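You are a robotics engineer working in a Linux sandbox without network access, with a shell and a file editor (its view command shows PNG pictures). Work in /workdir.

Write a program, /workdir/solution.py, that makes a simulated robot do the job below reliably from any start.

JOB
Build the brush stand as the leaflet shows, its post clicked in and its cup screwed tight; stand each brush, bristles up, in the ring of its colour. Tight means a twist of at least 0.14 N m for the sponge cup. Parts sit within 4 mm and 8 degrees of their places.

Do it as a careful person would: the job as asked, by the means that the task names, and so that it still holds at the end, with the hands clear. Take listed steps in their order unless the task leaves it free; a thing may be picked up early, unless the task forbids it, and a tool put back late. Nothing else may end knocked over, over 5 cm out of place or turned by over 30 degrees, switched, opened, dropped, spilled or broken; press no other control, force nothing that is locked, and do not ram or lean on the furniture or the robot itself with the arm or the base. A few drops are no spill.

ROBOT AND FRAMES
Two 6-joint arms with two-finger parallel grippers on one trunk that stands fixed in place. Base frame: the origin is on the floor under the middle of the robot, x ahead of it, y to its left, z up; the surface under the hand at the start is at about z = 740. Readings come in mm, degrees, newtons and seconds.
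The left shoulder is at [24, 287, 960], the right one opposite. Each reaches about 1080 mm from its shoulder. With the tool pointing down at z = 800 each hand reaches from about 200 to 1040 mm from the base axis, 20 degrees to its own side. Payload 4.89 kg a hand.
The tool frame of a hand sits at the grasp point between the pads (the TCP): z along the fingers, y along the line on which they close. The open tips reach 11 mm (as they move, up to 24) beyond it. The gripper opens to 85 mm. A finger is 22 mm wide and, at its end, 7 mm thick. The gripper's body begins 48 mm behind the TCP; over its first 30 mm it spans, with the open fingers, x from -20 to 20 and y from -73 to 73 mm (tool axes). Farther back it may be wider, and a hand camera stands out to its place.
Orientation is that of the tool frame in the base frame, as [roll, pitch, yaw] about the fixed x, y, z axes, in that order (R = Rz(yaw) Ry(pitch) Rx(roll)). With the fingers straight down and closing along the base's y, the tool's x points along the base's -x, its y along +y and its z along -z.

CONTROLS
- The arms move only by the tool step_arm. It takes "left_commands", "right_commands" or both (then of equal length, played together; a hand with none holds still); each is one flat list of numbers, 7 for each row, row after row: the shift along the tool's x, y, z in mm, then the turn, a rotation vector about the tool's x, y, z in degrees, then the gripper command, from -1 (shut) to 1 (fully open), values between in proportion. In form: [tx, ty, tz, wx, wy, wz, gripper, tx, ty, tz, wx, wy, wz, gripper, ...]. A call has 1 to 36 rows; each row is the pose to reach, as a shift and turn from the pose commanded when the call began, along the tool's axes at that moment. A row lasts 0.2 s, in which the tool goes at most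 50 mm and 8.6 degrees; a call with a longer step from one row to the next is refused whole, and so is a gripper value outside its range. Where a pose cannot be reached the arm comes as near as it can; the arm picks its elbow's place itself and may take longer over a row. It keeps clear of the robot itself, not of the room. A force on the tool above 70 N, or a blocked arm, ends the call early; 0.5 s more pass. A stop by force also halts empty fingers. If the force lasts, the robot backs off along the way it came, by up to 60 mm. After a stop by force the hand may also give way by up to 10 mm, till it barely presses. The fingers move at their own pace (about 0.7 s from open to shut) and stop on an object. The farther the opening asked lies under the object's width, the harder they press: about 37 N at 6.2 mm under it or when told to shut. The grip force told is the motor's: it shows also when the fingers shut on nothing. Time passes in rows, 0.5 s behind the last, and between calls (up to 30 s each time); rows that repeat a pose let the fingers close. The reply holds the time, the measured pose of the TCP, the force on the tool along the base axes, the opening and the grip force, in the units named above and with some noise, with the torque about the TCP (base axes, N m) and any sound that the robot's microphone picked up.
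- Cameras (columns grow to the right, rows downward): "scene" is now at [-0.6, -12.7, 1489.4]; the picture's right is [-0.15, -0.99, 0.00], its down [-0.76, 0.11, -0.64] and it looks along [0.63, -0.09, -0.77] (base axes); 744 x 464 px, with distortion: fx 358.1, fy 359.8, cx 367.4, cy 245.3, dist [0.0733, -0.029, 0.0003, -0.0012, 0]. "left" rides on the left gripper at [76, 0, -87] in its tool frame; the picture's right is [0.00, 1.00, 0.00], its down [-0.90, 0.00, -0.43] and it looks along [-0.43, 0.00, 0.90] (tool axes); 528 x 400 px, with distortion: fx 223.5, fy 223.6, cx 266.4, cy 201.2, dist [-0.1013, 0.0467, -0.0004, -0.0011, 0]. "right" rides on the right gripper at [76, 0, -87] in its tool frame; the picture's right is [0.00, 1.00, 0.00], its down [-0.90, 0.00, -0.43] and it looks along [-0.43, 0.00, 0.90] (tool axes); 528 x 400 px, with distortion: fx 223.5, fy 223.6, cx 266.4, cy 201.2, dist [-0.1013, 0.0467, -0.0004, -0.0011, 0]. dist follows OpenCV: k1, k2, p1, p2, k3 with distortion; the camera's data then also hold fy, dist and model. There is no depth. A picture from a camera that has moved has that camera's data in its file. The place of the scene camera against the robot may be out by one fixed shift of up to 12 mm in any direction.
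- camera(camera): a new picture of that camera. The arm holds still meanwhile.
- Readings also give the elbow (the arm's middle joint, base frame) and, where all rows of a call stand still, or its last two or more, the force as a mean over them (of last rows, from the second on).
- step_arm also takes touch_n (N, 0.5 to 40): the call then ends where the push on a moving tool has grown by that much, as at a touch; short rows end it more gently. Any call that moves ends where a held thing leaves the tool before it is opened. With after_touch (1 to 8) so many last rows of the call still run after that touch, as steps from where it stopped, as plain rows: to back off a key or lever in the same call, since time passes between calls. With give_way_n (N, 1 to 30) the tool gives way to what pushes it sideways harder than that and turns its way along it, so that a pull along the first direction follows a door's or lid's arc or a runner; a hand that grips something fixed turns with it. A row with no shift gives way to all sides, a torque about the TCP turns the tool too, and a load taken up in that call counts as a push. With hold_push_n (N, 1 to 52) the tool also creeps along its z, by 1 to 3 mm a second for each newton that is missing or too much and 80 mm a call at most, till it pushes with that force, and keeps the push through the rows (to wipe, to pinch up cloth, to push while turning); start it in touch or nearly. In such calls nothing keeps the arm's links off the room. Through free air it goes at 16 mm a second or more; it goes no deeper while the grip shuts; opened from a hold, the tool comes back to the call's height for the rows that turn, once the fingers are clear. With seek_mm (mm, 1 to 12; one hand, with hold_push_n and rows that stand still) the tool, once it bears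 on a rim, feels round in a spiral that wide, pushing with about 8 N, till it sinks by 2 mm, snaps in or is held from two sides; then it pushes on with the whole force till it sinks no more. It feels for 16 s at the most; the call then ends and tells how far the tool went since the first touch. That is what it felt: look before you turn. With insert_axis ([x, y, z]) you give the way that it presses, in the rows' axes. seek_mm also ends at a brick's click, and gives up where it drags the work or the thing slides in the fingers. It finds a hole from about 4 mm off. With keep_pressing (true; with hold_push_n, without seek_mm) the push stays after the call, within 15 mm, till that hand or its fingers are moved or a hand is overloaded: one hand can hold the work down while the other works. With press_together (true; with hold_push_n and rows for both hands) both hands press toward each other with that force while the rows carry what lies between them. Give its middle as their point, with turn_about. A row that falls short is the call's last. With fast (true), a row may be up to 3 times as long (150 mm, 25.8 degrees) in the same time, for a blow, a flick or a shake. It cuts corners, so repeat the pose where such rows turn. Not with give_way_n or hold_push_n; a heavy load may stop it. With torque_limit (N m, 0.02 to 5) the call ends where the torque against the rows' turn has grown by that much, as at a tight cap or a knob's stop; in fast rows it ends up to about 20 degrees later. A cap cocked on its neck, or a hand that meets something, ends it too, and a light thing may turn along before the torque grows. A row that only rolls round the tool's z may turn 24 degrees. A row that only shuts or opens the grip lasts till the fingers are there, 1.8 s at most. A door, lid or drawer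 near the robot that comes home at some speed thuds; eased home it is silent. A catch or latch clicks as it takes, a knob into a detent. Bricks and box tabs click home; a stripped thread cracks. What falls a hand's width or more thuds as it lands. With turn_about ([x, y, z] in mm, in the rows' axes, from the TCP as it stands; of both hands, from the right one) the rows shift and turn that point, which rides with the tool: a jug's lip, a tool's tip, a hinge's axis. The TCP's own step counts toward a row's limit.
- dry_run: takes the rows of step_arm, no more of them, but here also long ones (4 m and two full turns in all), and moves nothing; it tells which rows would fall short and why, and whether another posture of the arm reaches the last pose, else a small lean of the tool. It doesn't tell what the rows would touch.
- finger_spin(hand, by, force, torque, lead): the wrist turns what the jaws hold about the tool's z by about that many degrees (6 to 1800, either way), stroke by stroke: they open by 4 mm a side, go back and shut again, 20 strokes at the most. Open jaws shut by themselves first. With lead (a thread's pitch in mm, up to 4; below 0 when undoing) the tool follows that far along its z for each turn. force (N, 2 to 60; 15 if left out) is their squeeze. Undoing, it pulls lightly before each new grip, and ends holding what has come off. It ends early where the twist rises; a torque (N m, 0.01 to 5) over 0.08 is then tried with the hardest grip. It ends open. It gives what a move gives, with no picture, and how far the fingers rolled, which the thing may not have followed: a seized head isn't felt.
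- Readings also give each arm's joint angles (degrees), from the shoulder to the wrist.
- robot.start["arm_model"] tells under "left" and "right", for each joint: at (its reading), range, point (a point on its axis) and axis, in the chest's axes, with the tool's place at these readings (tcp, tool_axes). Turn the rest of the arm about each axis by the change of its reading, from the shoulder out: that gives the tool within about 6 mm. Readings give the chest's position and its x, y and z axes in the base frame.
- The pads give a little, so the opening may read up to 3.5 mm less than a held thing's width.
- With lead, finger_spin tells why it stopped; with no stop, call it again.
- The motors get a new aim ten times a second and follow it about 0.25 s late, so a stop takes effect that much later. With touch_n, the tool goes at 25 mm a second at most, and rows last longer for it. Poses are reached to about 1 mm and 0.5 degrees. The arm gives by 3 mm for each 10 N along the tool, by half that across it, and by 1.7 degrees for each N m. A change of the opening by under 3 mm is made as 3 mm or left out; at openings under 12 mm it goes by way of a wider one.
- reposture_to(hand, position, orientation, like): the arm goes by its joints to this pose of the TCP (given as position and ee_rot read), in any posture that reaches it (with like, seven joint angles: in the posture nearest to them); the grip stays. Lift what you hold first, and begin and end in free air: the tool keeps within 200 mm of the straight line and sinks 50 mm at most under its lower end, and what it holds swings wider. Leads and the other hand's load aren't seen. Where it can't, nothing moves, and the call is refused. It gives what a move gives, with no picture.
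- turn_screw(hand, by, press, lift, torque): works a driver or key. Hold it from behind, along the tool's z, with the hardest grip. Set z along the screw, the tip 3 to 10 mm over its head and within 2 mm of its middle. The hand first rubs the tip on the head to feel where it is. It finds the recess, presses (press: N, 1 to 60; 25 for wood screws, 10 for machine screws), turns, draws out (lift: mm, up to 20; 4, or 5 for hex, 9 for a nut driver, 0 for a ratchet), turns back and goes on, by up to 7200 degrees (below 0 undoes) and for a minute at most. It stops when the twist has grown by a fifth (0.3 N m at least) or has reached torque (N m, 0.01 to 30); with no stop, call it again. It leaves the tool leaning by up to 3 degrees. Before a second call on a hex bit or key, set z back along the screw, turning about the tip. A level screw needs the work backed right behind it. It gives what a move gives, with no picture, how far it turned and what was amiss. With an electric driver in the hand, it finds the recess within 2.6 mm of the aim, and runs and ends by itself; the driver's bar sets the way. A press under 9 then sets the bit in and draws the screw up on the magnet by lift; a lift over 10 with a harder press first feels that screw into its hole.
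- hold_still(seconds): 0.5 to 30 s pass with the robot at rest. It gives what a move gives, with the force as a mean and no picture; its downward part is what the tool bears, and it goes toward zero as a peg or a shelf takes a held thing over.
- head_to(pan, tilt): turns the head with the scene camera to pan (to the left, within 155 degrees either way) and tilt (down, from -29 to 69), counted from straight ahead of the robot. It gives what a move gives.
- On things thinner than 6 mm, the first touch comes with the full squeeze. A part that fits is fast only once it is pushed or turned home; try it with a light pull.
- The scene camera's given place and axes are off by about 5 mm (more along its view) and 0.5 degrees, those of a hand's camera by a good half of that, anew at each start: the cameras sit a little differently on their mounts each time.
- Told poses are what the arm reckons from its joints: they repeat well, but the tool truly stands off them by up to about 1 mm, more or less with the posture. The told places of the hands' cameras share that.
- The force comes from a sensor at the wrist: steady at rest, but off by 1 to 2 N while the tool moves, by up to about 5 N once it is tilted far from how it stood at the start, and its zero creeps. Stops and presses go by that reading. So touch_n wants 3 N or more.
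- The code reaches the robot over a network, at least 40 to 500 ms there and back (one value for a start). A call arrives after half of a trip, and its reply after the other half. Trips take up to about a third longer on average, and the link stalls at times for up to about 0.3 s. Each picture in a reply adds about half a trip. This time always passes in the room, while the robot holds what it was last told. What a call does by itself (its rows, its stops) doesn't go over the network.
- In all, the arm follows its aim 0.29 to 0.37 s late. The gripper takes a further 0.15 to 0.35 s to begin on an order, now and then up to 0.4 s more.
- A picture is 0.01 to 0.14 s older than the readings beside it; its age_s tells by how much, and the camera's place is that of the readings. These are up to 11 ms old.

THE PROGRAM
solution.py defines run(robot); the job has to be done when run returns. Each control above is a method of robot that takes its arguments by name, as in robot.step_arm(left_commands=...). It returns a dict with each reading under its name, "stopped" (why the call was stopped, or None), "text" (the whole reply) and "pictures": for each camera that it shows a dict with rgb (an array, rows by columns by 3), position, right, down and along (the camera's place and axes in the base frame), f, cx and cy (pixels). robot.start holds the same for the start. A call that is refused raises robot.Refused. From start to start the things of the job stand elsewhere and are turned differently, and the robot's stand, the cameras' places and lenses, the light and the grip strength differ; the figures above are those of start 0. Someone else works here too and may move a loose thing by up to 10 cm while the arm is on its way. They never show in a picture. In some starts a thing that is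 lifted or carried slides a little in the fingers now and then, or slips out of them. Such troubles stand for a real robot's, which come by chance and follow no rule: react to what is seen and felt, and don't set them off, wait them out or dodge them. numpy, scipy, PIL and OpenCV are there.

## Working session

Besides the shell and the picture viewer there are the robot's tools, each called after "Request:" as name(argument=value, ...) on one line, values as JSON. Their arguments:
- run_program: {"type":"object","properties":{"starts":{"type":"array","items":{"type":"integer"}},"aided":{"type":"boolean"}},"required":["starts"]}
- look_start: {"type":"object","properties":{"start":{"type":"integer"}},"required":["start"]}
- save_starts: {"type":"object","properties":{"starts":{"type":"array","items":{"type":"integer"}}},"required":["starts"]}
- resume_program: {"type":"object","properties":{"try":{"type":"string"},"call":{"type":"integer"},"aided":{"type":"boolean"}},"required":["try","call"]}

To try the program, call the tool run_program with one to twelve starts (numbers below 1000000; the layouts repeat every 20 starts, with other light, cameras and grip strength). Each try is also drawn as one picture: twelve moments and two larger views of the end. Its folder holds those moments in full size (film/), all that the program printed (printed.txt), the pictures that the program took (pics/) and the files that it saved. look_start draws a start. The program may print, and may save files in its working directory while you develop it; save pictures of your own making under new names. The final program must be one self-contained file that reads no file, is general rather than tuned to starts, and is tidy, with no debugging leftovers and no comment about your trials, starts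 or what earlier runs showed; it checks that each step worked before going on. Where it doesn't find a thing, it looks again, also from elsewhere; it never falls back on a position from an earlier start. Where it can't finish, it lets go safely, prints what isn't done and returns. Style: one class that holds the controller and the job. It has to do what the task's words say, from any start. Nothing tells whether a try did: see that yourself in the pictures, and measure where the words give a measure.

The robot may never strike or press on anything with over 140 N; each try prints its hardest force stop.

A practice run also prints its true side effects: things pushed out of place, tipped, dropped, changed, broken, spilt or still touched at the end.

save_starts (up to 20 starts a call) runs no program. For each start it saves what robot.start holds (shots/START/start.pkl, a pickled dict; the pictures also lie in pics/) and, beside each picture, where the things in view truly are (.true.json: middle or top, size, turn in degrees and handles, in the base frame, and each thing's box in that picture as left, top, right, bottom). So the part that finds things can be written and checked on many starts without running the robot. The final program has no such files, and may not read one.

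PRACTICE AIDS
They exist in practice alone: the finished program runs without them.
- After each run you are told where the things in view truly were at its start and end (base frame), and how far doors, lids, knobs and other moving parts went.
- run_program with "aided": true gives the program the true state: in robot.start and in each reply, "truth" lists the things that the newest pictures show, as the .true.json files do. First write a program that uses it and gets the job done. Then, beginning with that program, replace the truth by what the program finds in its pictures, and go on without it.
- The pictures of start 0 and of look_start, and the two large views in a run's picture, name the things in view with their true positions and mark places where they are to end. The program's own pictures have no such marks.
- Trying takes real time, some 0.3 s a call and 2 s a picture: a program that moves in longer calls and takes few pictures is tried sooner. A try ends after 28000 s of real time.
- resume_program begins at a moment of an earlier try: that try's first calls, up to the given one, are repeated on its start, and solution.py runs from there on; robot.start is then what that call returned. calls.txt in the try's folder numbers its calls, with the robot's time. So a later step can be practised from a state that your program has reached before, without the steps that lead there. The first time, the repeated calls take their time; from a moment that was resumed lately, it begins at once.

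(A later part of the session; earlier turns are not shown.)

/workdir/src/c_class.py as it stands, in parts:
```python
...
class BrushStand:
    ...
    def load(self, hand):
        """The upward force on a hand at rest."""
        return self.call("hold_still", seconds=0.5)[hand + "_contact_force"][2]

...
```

```bash
cd /workdir && sed -n 440,840p src/c_class.py
```

```text
        views, missing = [view], []
        for name in names:
            more = islice(self.look_round(hand, name, self.seat(name)), 3)
            while not any(shows(one, name) for one in views):
                view = next(more, None)
                if view is None:
                    missing.append(name)
                    break
                views.append(view)
        return missing

    # Handling

    def seat(self, name):
        """Where a thing belongs."""
        if name in BRUSHES:
            return raised(self.poses["disc"] @ pose(ring_place(name)), TABLE + BRUSH_HEIGHTS[0])
        return raised(self.poses["foot"], TABLE + PARTS[name][0])

    def goal(self, name):
        """Where a thing is let go."""
        return shifted(self.seat(name), SLIDE.get(name, 0.0) * Z)

    def choose_grasp(self, hand, name, frame, targets):
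        """The best pair of ways to take a thing and to set it down at one of some targets."""
        shape, frames, pairs = SHAPES[name], [frame], []
        if lies(frame) and not lies(targets[0]) and "sleeve" in name:
            frames.append(frame @ pose(shape.length * Z, turn(X, 180)))
        holds = holds_for(name, frame, targets[0])
        for frame, (rank, hold) in product(frames, enumerate(holds)):
            takes = ways_to_hold(hand, name, frame, hold, self.poses, name in BRUSHES or not lies(frame))
            for order, target in enumerate(targets if takes else []):
                puts = ways_to_hold(hand, name, target, hold, self.poses, not lies(target))
                pairs += [(take.cost + put.cost + 0.2 * rank / len(holds) + 0.04 * order, take, put)
                          for take in takes for put in puts if (put.yaw - take.yaw) % shape.alike == 0]
        for _, *ways in sorted(pairs, key=lambda pair: pair[0]):
            if all(self.in_reach(hand, way) for way in ways):
                return ways
        return None

    def in_reach(self, hand, way):
        if way.in_reach is None:
            ready = backed_off(way.tool, READY)
            way.in_reach = bool(self.route(hand, ready, way.tool, shifted(way.tool, 150 * Z),
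                                           shifted(ready, 120 * Z)))
        return way.in_reach

    def take(self, hand, name, targets):
        """Grips a thing, looking at it on the way in; gives the target that the grip suits."""
        ways = targets and self.choose_grasp(hand, name, self.poses[name], targets)
        if not ways:
            return None
        take, put = ways
        self.clues[name] = self.poses[name] = take.tool @ inverse(take.grasp)
        self.openings[hand] = take.opening
        self.travel(hand, backed_off(take.tool, READY))
        views = []
        for back in (30, 0, None):
            views.append(self.look(hand))
            if not self.confirm(name, views) or gap(self.poses[name] @ take.grasp, take.tool) > 7:
                raise RuntimeError(f"the {name} is not where it was")
            tool = self.poses[name] @ take.grasp
            if back is not None and not self.move(hand, backed_off(tool, back), 8, touch_n=5):
                raise RuntimeError(f"something is in the way to the {name}")
        origin = self.poses.pop(name)
        self.held[hand] = SimpleNamespace(
            name=name, frame=between_pads(name, inverse(self.tool(hand)) @ origin, take.grip),
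            origin=origin, last_view=views[-1], spin=pose(axes=turn(Z, put.yaw - take.yaw)),
            opening=put.opening, fits=gap(targets[0], self.goal(name)) < 1)
        self.grip(hand, EGG_GRIP if name == "egg" else 0)
        if name != "egg" and abs(self.state[hand + "_opening"] - SHAPES[name].width) > 4.5:
            self.release(hand, origin)
            raise RuntimeError(f"the {name} is not gripped as meant")
        return put.tool @ inverse(put.grasp)

    def lift(self, hand, by, along=Z):
        """Raises the held thing; if it is caught, lets go of it where it is."""
        start, held = self.aims[hand], self.held[hand]
        if not self.shift(hand, by * along, touch_n=6):
            self.go(hand, start, 5)
            self.release(hand, start @ held.frame)
            raise RuntimeError(f"the {held.name} does not come up")

    def holding_at(self, hand, target, up=0.0):
        """The tool's pose that brings the held thing to a target, or that much over it."""
        held = self.held[hand]
        return shifted(target, up * Z) @ held.spin @ inverse(held.frame)

    def height(self, hand):
        """How high the held thing's underside is over the table."""
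        return (self.tool(hand) @ self.held[hand].frame)[2, 3] - TABLE

    def lower(self, hand, height, force=4, step=5.0):
        """Lowers the held thing to a height, or until it touches."""
        return self.shift(hand, (height - self.height(hand)) * Z, step, touch_n=force)

    def hover(self, hand, target, up):
        """Brings the held thing's underside exactly over a target; False if it meets something."""
        self.go(hand, self.holding_at(hand, target, up + 16), 15)
        if not any(self.move(hand, self.holding_at(hand, target, up + 4), 1.0, touch_n=3)
                   for _ in range(2)):
            return False
        for _ in range(2):
            off = (target - self.tool(hand) @ self.held[hand].frame)[:2, 3]
            if np.linalg.norm(off) > 0.45:
                self.shift(hand, np.append(0.8 * off, -2))
        return True

    def enter_ring(self, hand):
        """Eases a brush's tip through the disc, which bears only a light touch."""
        return any(self.lower(hand, BRUSH_HEIGHTS[1] - 9, 3, 1.0) for _ in range(2))

    def sink(self, hand, name):
        """Lowers the held thing into its place, feeling for the way if it stops early."""
        seat, _, limit = PARTS.get(name, BRUSH_HEIGHTS)
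        goal = seat + SLIDE.get(name, -4.0)
        self.lower(hand, goal)
        for _ in range(2):
            if self.height(hand) > limit:
                self.lower(hand, goal, 6, 2.0)
        if self.height(hand) > limit and (name in PARTS or self.height(hand) < 28):
            self.feel(hand, 4 if name in PARTS else 2.5)
            self.lower(hand, goal)
        return self.height(hand) <= limit

    def insert(self, hand, name):
        """Brings the held thing over its place and down into it."""
        seat, entry, _ = PARTS.get(name, BRUSH_HEIGHTS)
        for attempt, aside in enumerate((0, 0, 2.2, -2.2)):
            self.travel(hand, self.holding_at(hand, self.seat(name), entry - seat + 25))
            view = self.look(hand)
            self.check_grip(hand, view, attempt > 0)
            self.check_stand(hand, view)
            target = shifted(self.seat(name), aside * np.cross(self.aims[hand][:3, 1], Z))
            if (self.hover(hand, target, entry - seat + 4)
                    and (name in PARTS or self.enter_ring(hand)) and self.sink(hand, name)):
                return
            self.unload(hand)
            self.lift(hand, entry + 25 - self.height(hand))
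            if self.post_popped:
                break
        raise RuntimeError(f"the {name} does not go in")

    def click(self, hand):
        """Presses the post home and tries it with a light pull."""
        for force in (20, 28):
            self.shift(hand, -22 * Z, 1.0, touch_n=force)
            self.unload(hand)
            self.shift(hand, 3 * Z)
            if self.load(hand) < -3:
                self.unload(hand)
                return
        raise RuntimeError("the post does not click in")

    def spin(self, hand, by, **options):
        """Turns the held thing along its thread; tells whether it has come to a firm stop."""
        reply = self.call("finger_spin", hand=hand, by=by, lead=np.copysign(PITCH, by), **options)
        self.aims[hand] = self.tool(hand)
        self.screwed += np.copysign(reply["fingers rolled"], by)
        return "rose to the torque" in (reply["stopped"] or "")

    def screw(self, hand):
        """Spins the cup down until it is tight. If that is too early, it sits askew."""
        stops = any(self.spin(hand, 720, torque=TIGHT) for _ in range(4))
        if stops and self.screwed > 720:
            return
        if stops:
            self.spin(hand, -self.screwed - 180)
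        self.screwed = 0.0
        self.grip(hand, 0)
        raise RuntimeError("the cup does not get tight")

    def release(self, hand, place):
        """Lets go of the held thing at a place and backs away from it."""
        held, self.held[hand] = self.held[hand], None
        self.poses[held.name] = place
        self.grip(hand, held.opening)
        self.go(hand, backed_off(self.aims[hand], READY), 20)

    def put_down(self, hand, place):
        """Sets the held thing down at a place away from the stand."""
        self.travel(hand, self.holding_at(hand, place, 45))
        self.lower(hand, place[2, 3] - TABLE - 3, 3, 2.0)
        if self.height(hand) > place[2, 3] - TABLE + 8 and not lies(place):
            self.feel(hand, 4)
            self.lower(hand, place[2, 3] - TABLE - 3, 3, 2.0)
        self.release(hand, place)

    def put_back(self, hand):
        self.lift(hand, 16)
        self.held[hand].spin = pose()
        self.put_down(hand, self.held[hand].origin)

    def free_places(self, hand, name, tilt):
        """Poses on the emptiest parts of the board from which a thing is easily fitted."""
        spots = carry(self.poses["board"], [(x, y, 16) for x in (0, -60, 60) for y in (0, -45, 45)])
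        if tilt and SHAPES[name].length > 100:
            spots = spots[:1]
        others = [other for other in ("foot", *ORDER) if other in self.poses and other != name]
        room = np.min([distance_to(other, self.poses[other], spots) for other in others], 0)
        places = [resting(name, spots[index], spots[index, 2], yaw, tilt)
                  for index in np.argsort(-np.minimum(room, 90), kind="stable")[:2]
                  for yaw in ((60, -60, 0, 120, -120, 180) if tilt else (0,))]
        return [place for place in places if self.choose_grasp(hand, name, place, [self.goal(name)])]

    def pick_up(self, hand, name, targets):
        """Takes a thing and lifts it, a brush along its own axis; gives the target for it."""
        frame, target = self.poses[name], self.take(hand, name, targets)
        if target is not None:
            self.lift(hand, 70 if name in BRUSHES else 16, frame[:3, 2] if tilt_of(frame) < 45 else Z)
        return target

    def set_aside(self, hand, name, tilt=None):
        """Moves a thing to a free place on the board, if there is a way."""
        if tilt is None:
            tilts = SHAPES[name].tilts + (0,) * (name not in BRUSHES)
            tilt = min(tilts, key=lambda one: abs(one - tilt_of(self.poses[name])))
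        place = self.pick_up(hand, name, self.free_places(hand, name, tilt))
        if place is not None:
            self.put_down(hand, place)
        return place is not None

    def make_room(self, hand, name):
        """Sets aside a small loose part that is next to a thing, if there is one."""
        centre = carry(self.poses[name], [middle_of(name)])
        near = [other for other in PARTS
                if other in self.poses and other not in (name, "post", "disc", *self.done)
                and distance_to(other, self.poses[other], centre) < 60]
        return any(self.study(hand, other) and self.set_aside(hand, other) for other in near)

    def fetch(self, hand, name):
        """Takes a thing so that it can be fitted, setting it down more handily first if need be."""
        for _ in range(4):
            if name not in self.in_block():
                if not (name in self.poses and self.study(hand, name) or self.find(hand, name)):
                    raise RuntimeError(f"the {name} was not found")
            if name == "cup" and lies(self.poses[name]):
                if self.set_aside(hand, name, 0):
                    continue
            elif self.pick_up(hand, name, [self.goal(name)]) is not None:
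                return
            awkward = lies(self.poses[name]) or name in BRUSHES
            if not (awkward and self.set_aside(hand, name) or self.make_room(hand, name)):
                break
        raise RuntimeError(f"there is no free way to take the {name}")

    # The job

    def is_seated(self, name, frame):
        """Whether a thing that is let go at a pose, if that is known, ends in its place."""
        seat, below = self.seat(name), PARTS[name][1] if name in PARTS else BRUSH_HEIGHTS[2]
        return (frame is not None and gap(raised(frame, seat[2, 3]), seat) < 6
                and frame[2, 3] < TABLE + below)

    def install(self, hand, name):
        """Gets one thing into its place on the stand, from wherever it is now."""
        fasten = {"post": self.click, "cup": self.screw}.get(name)
        if self.held[hand]:
            self.insert(hand, name)
        elif not self.is_seated(name, self.poses.get(name)):
            self.fetch(hand, name)
            self.insert(hand, name)
        elif fasten and self.take(hand, name, [self.seat(name)]) is None:
            raise RuntimeError(f"there is no free way to the {name}")
        if self.held[hand]:
            if fasten:
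                fasten(hand)
            self.release(hand, self.seat(name))
        self.done.append(name)
        view = self.look(hand)
        self.follow_stand(view)
        if self.unseen(hand, [name], view):
            self.miss(name)
            raise RuntimeError(f"the {name} is not seen in its place")

    def miss(self, name):
        self.done.remove(name)
        self.clues[name] = self.poses.pop(name)

    def get_clear(self, hand):
        """Takes a hand away from where a step has failed, and notes what it has lost."""
        held = self.held[hand]
        if held and self.still_holds(hand):
            self.unload(hand)
            self.lift(hand, 16)
        elif held:
            self.held[hand], self.clues[held.name] = None, self.tool(hand) @ held.frame
            if self.is_seated(held.name, self.clues[held.name]):
                self.poses[held.name] = self.seat(held.name)
            elif gap(self.clues[held.name], held.origin) < 25:
                self.poses[held.name] = held.origin
            self.shift(hand, 60 * Z, 30)
        else:
            self.move(hand, backed_off(self.aims[hand], READY), 20)
        self.park(hand)
        if not self.held[hand]:
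            self.grip(hand, OPEN)

    def press_home(self, hand):
        """Clicks the post in again, by the cup on its top."""
        if self.take(hand, "cup", [self.seat("cup")]) is None:
            raise RuntimeError("there is no free way to the cup")
        try:
            self.click(hand)
            self.post_popped = False
        finally:
            self.release(hand, self.seat("cup"))

    def recover(self, hand, name, in_doubt):
        """Gets the hand clear after a step has failed, and looks at everything anew."""
        self.get_clear(hand)
        self.find_stand(OTHER[hand])
        if self.post_popped and "cup" in self.done:
            self.press_home(OTHER[hand])
        self.park(OTHER[hand])
        if self.held[hand] or self.is_seated(name, self.poses.get(name)) and not in_doubt:
            return
        if name in PARTS:
            self.find_parts(hand)
        else:
            self.find_brushes(hand, self.in_block())
        if name in self.poses and not in_doubt:
            return
        if not self.unseen(hand, [name], self.look(hand)):
            self.poses[name] = self.seat(name)
        elif name in BRUSHES and not self.find(hand, name):
            self.find_brushes(hand, self.in_block() + [name])

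    def persist(self, hand, name):
        """Tries a step until it works; a grip that has failed twice is given up for a new one."""
        for attempt in range(5):
            try:
                held = self.held[hand]
                if held and self.still_holds(hand) and (attempt in (2, 4) or not held.fits):
                    self.put_back(hand)
                if attempt or self.post_popped:
                    self.recover(hand, name, attempt == 3)
                self.park(OTHER[hand])
                self.install(hand, name)
                return True
            except RuntimeError as trouble:
                print(f"Trouble: {trouble}.")
        self.let_go(hand)
        return False

    def build(self):
        """Follows the leaflet, and then makes sure that nothing loose has gone from the stand.

        One brush that neither hand gets at may wait until the others are out of its way."""
        for _ in range(3):
            waiting = False
            for name in ORDER:
                hands = HANDS if name in PARTS else HANDS[::-1]
                if name not in self.done and not any(self.persist(hand, name) for hand in hands):
                    if waiting or name in PARTS:
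                        raise RuntimeError(f"the {name} could not be put in its place")
                    waiting = True
            for hand in HANDS:
                self.park(hand)
            loose = [name for name in self.done if name == "egg" or name in BRUSHES]
            for name in self.unseen("right", loose, self.look("right")):
                self.miss(name)
            self.park("right")
            if len(self.done) == len(ORDER):
                return

    def let_go(self, hand):
        """Frees a hand and takes it out of the way."""
        try:
            if self.held[hand] and self.still_holds(hand):
                self.put_back(hand)
            self.get_clear(hand)
        except RuntimeError:
            if self.held[hand] and self.still_holds(hand):
                self.lower(hand, 0, 3, 2.0)
                self.release(hand, self.tool(hand) @ self.held[hand].frame)

    def run(self):
        try:
            self.survey()
            self.build()
        except (RuntimeError, ValueError) as trouble:
            print(f"Stopped: {trouble}.")
            for hand in HANDS if self.clues else ():
                with suppress(RuntimeError):
                    self.let_go(hand)
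        missing = [name for name in ORDER if name not in self.done]
        if missing:
            print(f"Not in place: {', '.join(missing)}.")
        if self.post_popped:
            print("The post is no longer clicked in.")
        if not missing and not self.post_popped:
            print("The stand is built and every brush stands in its ring.")


def run(robot):
    BrushStand(robot).run()
```

```bash
cd /workdir && cat dev/wrap.py dev/e13.py dev/ed.py dev/off.py dev/lg.sh dev/sum.sh dev/show.py; cat dev/t29.py
```

```text
# ---- development wrapper
import pickle as _pk, time as _time, traceback as _tb, os as _os
np.set_printoptions(precision=1, suppress=True, linewidth=200)
_TN = {'post': 'gold post', 'disc': 'guide disc', 'cup': 'sponge cup', 'egg': 'blending egg', 'foot': 'marble foot', 'board': 'parts board', 'block': 'brush block'}
class Dev(BrushStand):
    def __init__(self, robot):
        super().__init__(robot); self.lf = open('log.txt', 'w'); self.n = 0; self.t0 = _time.time(); self.depth = 0; self.truth = {}; self.tag = ''
        self.note(robot.start)
    def note(self, r):
        for t in r.get('truth', []) or []: self.truth[t['name']] = (t, self.state['t'])
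    def say(self, *a):
        print('%6.1f' % self.state['t'], ' ' * self.depth, *a, file=self.lf, flush=True)
    def call(self, control, **kw):
        r = super().call(control, **kw); self.note(r)
        ex = [l[:170] for l in r['text'].split('\n') if l.startswith(('heard', 'fingers', 'felt', 'seek', 'went'))]
        h = self.h = 'left' if 'left_commands' in kw else 'right' if 'right_commands' in kw else kw.get('hand', getattr(self, 'h', 'left'))
        o = {k: v for k, v in kw.items() if 'commands' not in k and k != 'insert_axis'}
        if control not in ('camera', 'dry_run'):
            S = self.state
            self.say('.', control[:4], h[0], np.array(S[h + '_position']), tool_angles(h, self.tool(h)), 'F', np.array(S[h + '_contact_force']), 'g', S[h + '_opening'], S[h + '_grasp_force'], o or '', (r['stopped'] or '').replace('the force on the tool changed by as much as was asked; the commanded pose now lies on the row', 'TOUCH' + ' ' * 99)[:110].strip(), ex or '')
            if 'seek_mm' in kw or control == 'finger_spin': self.say('   ', [l[:300] for l in r['text'].split('\n') if not l.startswith(('t:', 'left_', 'right_', 'chest', 'head'))])
        return r
    def view(self, camera, picture):
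        self.n += 1
        _os.makedirs('v', exist_ok=True)
        pic = dict(picture); pic['rgb'] = cv2.imencode('.png', np.ascontiguousarray(picture['rgb']))[1]
        _pk.dump({'pic': pic, 'read': {k: v for k, v in self.state.items() if k not in ('pictures', 'text', 'arm_model')}, 'mount': self.mounts[camera], 'camera': camera, 'poses': dict(self.poses), 'done': list(self.done), 'tag': self.tag,
                  'truth': {k: v[0] for k, v in self.truth.items() if self.state['t'] - v[1] < 1}, 'held': {h: v and (v.name, v.frame) for h, v in self.held.items()}}, open('v/%03d.pkl' % self.n, 'wb'))
        self.say('* view', self.n, camera)
        self.last = super().view(camera, picture); return self.last
    def err(self, name, frame=None):
        frame = self.poses.get(name) if frame is None else frame
        if frame is None: return 'none'
        t = [v for k, v in self.truth.items() if k == _TN.get(name, name) or (name in BRUSHES and k.startswith(name + ' '))]
        c = carry(frame, middle_of(name) + (4 * X if name in ('foot', 'disc') else 0))
        out = '%s %s yaw %.1f tilt %.1f' % (name, c, yaw_of(frame), tilt_of(frame))
        if t: out += ' | err %s yaw %.1f tilt %s%s' % (c - t[0][0]['centre'], t[0][0]['yaw'] + 90, t[0][0]['tilt'], ' (old)' if self.state['t'] - t[0][1] > 3 else '')
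        return out
def _trace(name):
    inner = getattr(BrushStand, name, None)
    if inner is None: return
    def outer(self, *a, **k):
        sa = [x for x in a if isinstance(x, (str, int, float)) or (isinstance(x, list) and x and isinstance(x[0], str))]
        old = self.tag; self.tag = name + ' ' + ' '.join(map(str, sa)); self.say('>', name, *sa); self.depth += 1; t = _time.process_time()
        h0 = name == 'check_grip' and self.held[a[0]].frame
        try:
            r = inner(self, *a, **k)
        except Exception as e:
            self.depth -= 1; self.tag = old; self.say('!', name, repr(e)); raise
        self.depth -= 1; self.tag = old
        names = [x for x in sa if isinstance(x, str) and x in SHAPES] + [y for x in sa if isinstance(x, list) for y in x]
        if name in ('find_stand', 'check_stand'): names = ['foot'] + ['disc'] * ('disc' in self.done)
        if name == 'find_brushes': names = ['block']
        if name == 'check_grip' and self.held[a[0]]:
            h = self.held[a[0]]; self.say('  held', h.frame[:3, 3], h.frame[:3, 2] * 57.3, self.err(h.name, self.tool(a[0]) @ h.frame))
            if gap(h0, h.frame) > 0: self.say('  CORRECTED', h.name, (self.tool(a[0]) @ (h.frame - h0))[:3, 3], 'turn %.1f' % angle_between(h0, h.frame), 'was', self.err(h.name, self.tool(a[0]) @ h0).split('|')[-1])
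        if name == 'unseen': self.say('  score', [(n, round(float(likeness([a[2]], self.shown(n, self.seat(n)), self.seat(n))), 2)) for n in a[1]]); names = []
        if name == 'sightings': self.say('  ', [(round(float(s), 2), np.round(carry(f, middle_of(n))).astype(int).tolist(), int(tilt_of(f))) for s, n, f in r]); return r
        if name == 'choose_grasp': self.say('  ', [(round(w.cost, 2), tool_angles(a[0], w.tool), w.opening) for w in r or []]); names = []; 
        self.say("<", name, r if isinstance(r, (bool, np.bool_, float, list)) and name != "choose_grasp" else '', 'cpu %.1f' % (_time.process_time() - t), *[('\n' + ' ' * 12 if len(names) > 1 else '') + self.err(n) for n in names if n in self.poses])
        return r
    setattr(Dev, name, outer)
for _n in 'calibrate sightings search find measure find_stand locate find_brushes find_parts install take choose_grasp insert check_grip check_stand click screw release unseen recover put_down put_back press_home let_go study pin_down fetch set_aside make_room'.split(): _trace(_n)
def _experiment(job): job.run()
def run(robot):
    global _lk
    job = Dev(robot)
    try: _experiment(job)
    except Exception:
        job.say(_tb.format_exc()); print(_tb.format_exc()[-90:])
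    _pk.dump({k: getattr(job, k) for k in ('poses', 'done', 'mounts', 'openings')}, open('end.pkl', 'wb'))
    print('real %.0f cpu %.0f' % (_time.time() - job.t0, _time.process_time()))
# drop experiment: some parts and brushes are let go in mid carry
NP, NB, LIMIT = 2, 0, 1500
def _experiment(job):
    rng = np.random.default_rng(int(job.robot.start['pictures']['scene']['rgb'].sum()) % 100000)
    drops = {str(n): int(rng.integers(1, 12)) for n in rng.choice(list(PARTS), NP, replace=False)}
    drops.update({str(n): int(rng.integers(2, 17)) for n in rng.choice(BRUSH_ORDER, NB, replace=False)})
    st = SimpleNamespace(rows=0)
    play0, persist0, call0 = job.play, job.persist, job.call
    class Enough(Exception): pass
    def call(control, **kw):
        if job.state['t'] > LIMIT and not any(job.held.values()): raise Enough('time')
        return call0(control, **kw)
    def play(hand, poses, **o):
        held = job.held[hand]
        if held and held.name in drops and job.tag.startswith('insert'):
            k = drops[held.name] - st.rows; st.rows += len(poses)
            if k < len(poses) or o:
                k = max(0, min(k, len(poses) - 1)); drops.pop(held.name); st.rows = 0
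                rows = job.commands(hand, poses + [poses[-1]] * 3)
                for i in range(k, len(poses) + 3): rows[hand + '_commands'][7 * i + 6] = 2 * (SHAPES[held.name].width + 18) / OPEN - 1
                job.call('step_arm', **rows); job.aims[hand] = job.tool(hand)
                job.say('DROP', held.name, 'tip at', (poses[k] @ held.frame)[:3, 3])
                return play0(hand, [job.aims[hand]] * 2)
        return play0(hand, poses, **o)
    def persist(hand, name):
        if NB == 0 and name in BRUSHES or not drops and name in BRUSHES and job.done[-1] in BRUSHES and NB < 0: raise Enough('parts done')
        return persist0(hand, name)
    job.play, job.persist, job.call = play, persist, call
    try: job.run()
    except Enough as e: print('END', e, len(job.done))
class Ed:
    def __init__(s,f): s.f='/workdir/'+f; s.c=open(s.f).read()
    def rep(s,a,b,n=1):
        assert s.c.count(a)==n,(s.c.count(a),a); s.c=s.c.replace(a,b); return s
    def method(s,name,new):
        c=s.c; i=c.index('    def %s('%name); j=min(x for x in (c.find('\n    def ',i+5),c.find('\n    # ',i+5),c.find('\n\ndef run',i)) if x>0)
        s.c=c[:i]+new.strip('\n')+('\n' if new.strip() else '')+c[j+(0 if new.strip() else 1):]; return s
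    def func(s,name,new):
        c=s.c; i=c.index('\ndef %s('%name)+1; j=c.find('\n\n\n',i); j=len(c) if j<0 else j+3
        s.c=c[:i]+(new.strip('\n')+('\n\n\n' if j<len(c) else '\n') if new.strip() else '')+c[j:]; return s
    def save(s): open(s.f,'w').write(s.c)
import sys,pickle,json,time,glob,numpy as np,cv2
np.set_printoptions(precision=2,suppress=True,linewidth=170)
exec(open('/workdir/src/a_head.py').read()+open('/workdir/src/b_see.py').read()+open('/workdir/src/c_class.py').read())
def toolpose(r,h): return pose(r[h+'_position'],Rotation.from_euler('xyz',r[h+'_ee_rot'],degrees=True).as_matrix())
def hands(r): return [(toolpose(r,h),r[h+'_opening']) for h in HANDS]
def draw(view,items,S=2,mask=True,crop=None):
    im=view.rgb.copy()
    if mask: im[...,2]+=60*(1-view.seen)
    im=cv2.resize(np.clip(im,0,255).astype(np.uint8),None,fx=S,fy=S,interpolation=cv2.INTER_CUBIC)
    for n,T in items:
        if n in('table','leaflet') or carry(inverse(view.frame),carry(T,SHAPES[n].points))[:,2].min()<10: continue
        for p in SHAPES[n].pieces:
            h=cv2.convexHull(project(view,carry(T,p.points)))
            cv2.polylines(im,[((np.clip(h,-3000,3000)+.5)*S*16-8).astype(np.int32)],True,(0,255,255),1,cv2.LINE_AA,4)
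    if crop is not None:
        c=((project(view,crop[0])+.5)*S).astype(int); r=int(crop[1]*S); im=cv2.getRectSubPix(im,(2*r,2*r),(float(c[0]),float(c[1])))
    return im[::-1,::-1].copy() if view.rgb.shape[1]==528 else im
def sheet(ims,cols,f='pics/a.png'):
    h=max(i.shape[0] for i in ims);w=max(i.shape[1] for i in ims); W=np.zeros((h*((len(ims)+cols-1)//cols),w*cols,3),np.uint8)
    for k,i in enumerate(ims): W[k//cols*h:k//cols*h+i.shape[0],k%cols*w:k%cols*w+i.shape[1]]=i
    cv2.imwrite('/workdir/'+f,W[...,::-1])
def label(im,t):
    cv2.putText(im,t,(3,14),0,.45,(0,0,0),3); cv2.putText(im,t,(3,14),0,.45,(255,255,0),1); return im
def load(run,n):
    d=pickle.load(open(sorted(glob.glob(f'/workdir/runs/{run}*'))[0]+'/v/%03d.pkl'%n,'rb')); d['pic']['rgb']=cv2.imdecode(d['pic']['rgb'],1)
    v=make_view(d['pic'],d['mount'],hands(d['read'])); v.d=d; return v
def items(v):
    return list(v.d['poses'].items())+[(x[0],toolpose(v.d['read'],h)@x[1]) for h,x in v.d['held'].items() if x]
TN = {'post': 'gold post', 'disc': 'guide disc', 'cup': 'sponge cup', 'egg': 'blending egg', 'foot': 'marble foot', 'board': 'parts board', 'block': 'brush block'}
def true_of(T,name):
    return next((t for t in T if t['name']==TN.get(name,name) or (name in BRUSHES and t['name'].startswith(name+' '))),None)
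def job_of(v):
    j=BrushStand(SimpleNamespace(start=v.d['read'])); j.poses=dict(v.d['poses']); j.done=list(v.d['done'])
    j.held={h:x and SimpleNamespace(name=x[0],frame=x[1]) for h,x in v.d['held'].items()}; return j
#!/bin/bash
# lg.sh RUN_startN T0 T1 : compact log
awk -v a=$2 -v b=$3 '$1+0>=a && $1+0<=b && $1 ~ /^[0-9.]+$/' /workdir/runs/$1/log.txt | grep -vE " \. |> sightings|> measure|locate|find_stand|> pin_down|< study|> study|< find |< recover|! fetch|! take|! insert|> choose|< choose|> check_|< check_|> fetch|< fetch|< take" | sed -e 's/  */ /g' -e 's/np.float64//g' -e 's/array//g' -e 's/RuntimeError//' -e 's/cpu [0-9.]*//' | awk '/\* view/{printf "v%s ", $4; next} {print}' | cut -c1-${4:-190}
#!/bin/bash
# sum.sh RUN : one compact line per start
for d in /workdir/runs/$1_start*; do echo -n "${d##*start}: "; grep -E "held \[|CORRECTED|! install|! recover|! put_back|heard|'seek_mm'" $d/log.txt | sed -e 's/  */ /g' -e 's/^ *\([0-9]*\)\.[0-9] held \[[^]]*\] \[[^]]*\] \([a-z]*\)[a-z ]*\[.*| err \[ *\([^]]*\)\] yaw.*tilt \([0-9]*\).*/\2(\3 t\4)/' -e 's/\. [a-z]* .*heard:/HEARD/' -e 's/\. step.*seek_mm.*/SEEK/' -e 's/! install RuntimeError//' -e 's/ t0)/)/' -e 's/ yaw [-0-9.]* tilt/ t/' | grep -v "HEARD snap" | awk -F'[( )]' '/^[a-z]*\(/{if (($2*$2+$3*$3+$4*$4)<6.3 && ($1=="egg" || $5!~/t[2-9]$|t[0-9][0-9]$/)) next} {print}' | cut -c1-100 | tr '\n' ';'; echo; done
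# show.py RUN SCALE COLS n n n  (negative scale: no overlay)
exec(open('/workdir/dev/off.py').read())
S=float(sys.argv[2]); ims=[]
for a in sys.argv[4:]:
    run,n=(a.split(':') if ':' in a else (sys.argv[1],a)); v=load(run,int(n))
    ims.append(label(draw(v,items(v) if S>0 else [],S=abs(S),mask=S>0),f"{run}:{n} {v.d['tag']}"))
sheet(ims,int(sys.argv[3]))
exec(open('/workdir/dev/off.py').read())
def fit_disc(views, frame):
    def moves(near): return lambda values: nudged(near, values, middle_of('disc'))
    for steps in ((6, 6, 12, 8, 8, 6),(3,3,5,4,4,3)):
        s, frame = climb(views, 'disc', moves(frame), steps)
    frame = refine(views, 'disc', moves(frame), (4,) * 6)
    return s, evidence(views,'disc',frame), frame
for r,ns in (('026_start180',range(59,63)),('026_start180',range(71,74)),('026_start185',range(36,40)),('026_start191',range(35,39)),('026_start181',range(34,38)),('026_start181',range(38,41))):
    vs=[load(r,n) for n in ns]; j=job_of(vs[0]); T=[v.d['truth'].get('guide disc') for v in vs]; T=[t for t in T if t][0]
    print(r,T['centre'],T['yaw']+90,T['tilt'])
    vs=j.free_of(vs,[n for n in j.done if n!='disc'])
    for up in (26,):
      for spot in patches(vs,'disc',0,TABLE+up,np.array(T['centre'])+(30,50,0),(300,280))[:2]:
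        for fl in (16,45):
            t=time.time(); s0,f=fit_resting(vs,'disc',spot,TABLE+fl); s,e,g=fit_disc(vs,f)
            print('  ',spot,fl,'%.2f yaw %.0f'%(s0,yaw_of(f)),'-> %.2f ev %.2f'%(s,e),carry(g,middle_of('disc')+4*X)-T['centre'],'yaw %.1f tilt %.1f'%(yaw_of(g),tilt_of(g)),'%.1fs'%(time.time()-t))
```

```bash
cd /workdir && cp -r src src_026 && python3 - <<'E'
import json,glob,numpy as np
rows=[]
for s in range(60):
    T=json.load(open(glob.glob(f'shots/{s}/pics/*scene.true.json')[0]))
    T=T if isinstance(T,list) else T.get('things',T)
    d={t['name']:t for t in T}
    g=lambda n:(d[n].get('centre') or d[n].get('middle')) if n in d else [np.nan]*3
    rows.append(g('marble foot')[:2]+g('parts board')[:2]+g('brush block')[:2])
r=np.array(rows,float); print(np.nanmin(r,0),np.nanmax(r,0))
print(list(d))
E
```

```text
[  nan   nan  476.  102.  479. -387.] [  nan   nan  676.  311.  669. -189.]
['black sleeve', 'guide disc', 'gold sleeve', 'blending egg', 'pink powder brush', 'teal crease brush', 'red blush brush', 'yellow shadow brush', 'purple buffing brush', 'green brow brush', 'blue contour brush', 'orange smudge brush', 'white highlight brush', 'gold post', 'sponge cup', 'parts board']<stdin>:9: RuntimeWarning: All-NaN slice encountered
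```

View /workdir/start0/pics/000_scene.png

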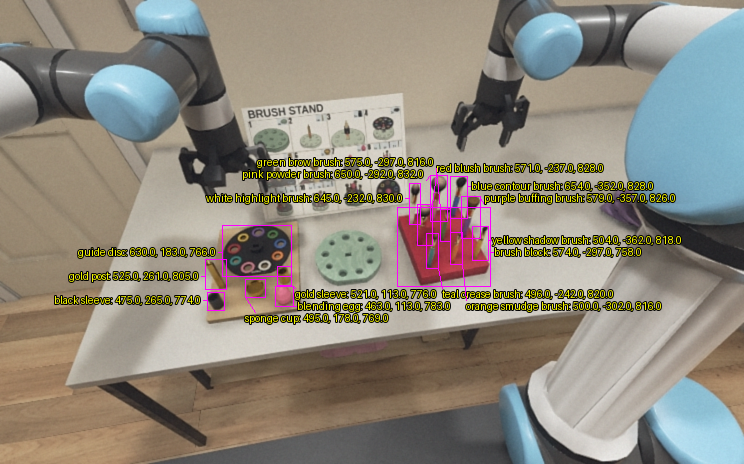

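```bash
cd /workdir && python3 - <<'E'
import cv2,glob,numpy as np
ims=[]
for s in range(20):
    f=[x for x in sorted(glob.glob(f'shots/{s}/pics/*scene.png'))][0]
    im=cv2.imread(f)[20:340,20:720]; im=cv2.resize(im,None,fx=.55,fy=.55,interpolation=cv2.INTER_AREA); cv2.putText(im,str(s),(3,14),0,.5,(0,255,255),1); ims.append(im)
cv2.imwrite('pics/a.png',np.vstack([np.hstack(ims[i:i+4]) for i in range(0,20,4)]))
E
```

```text
(no output)
```

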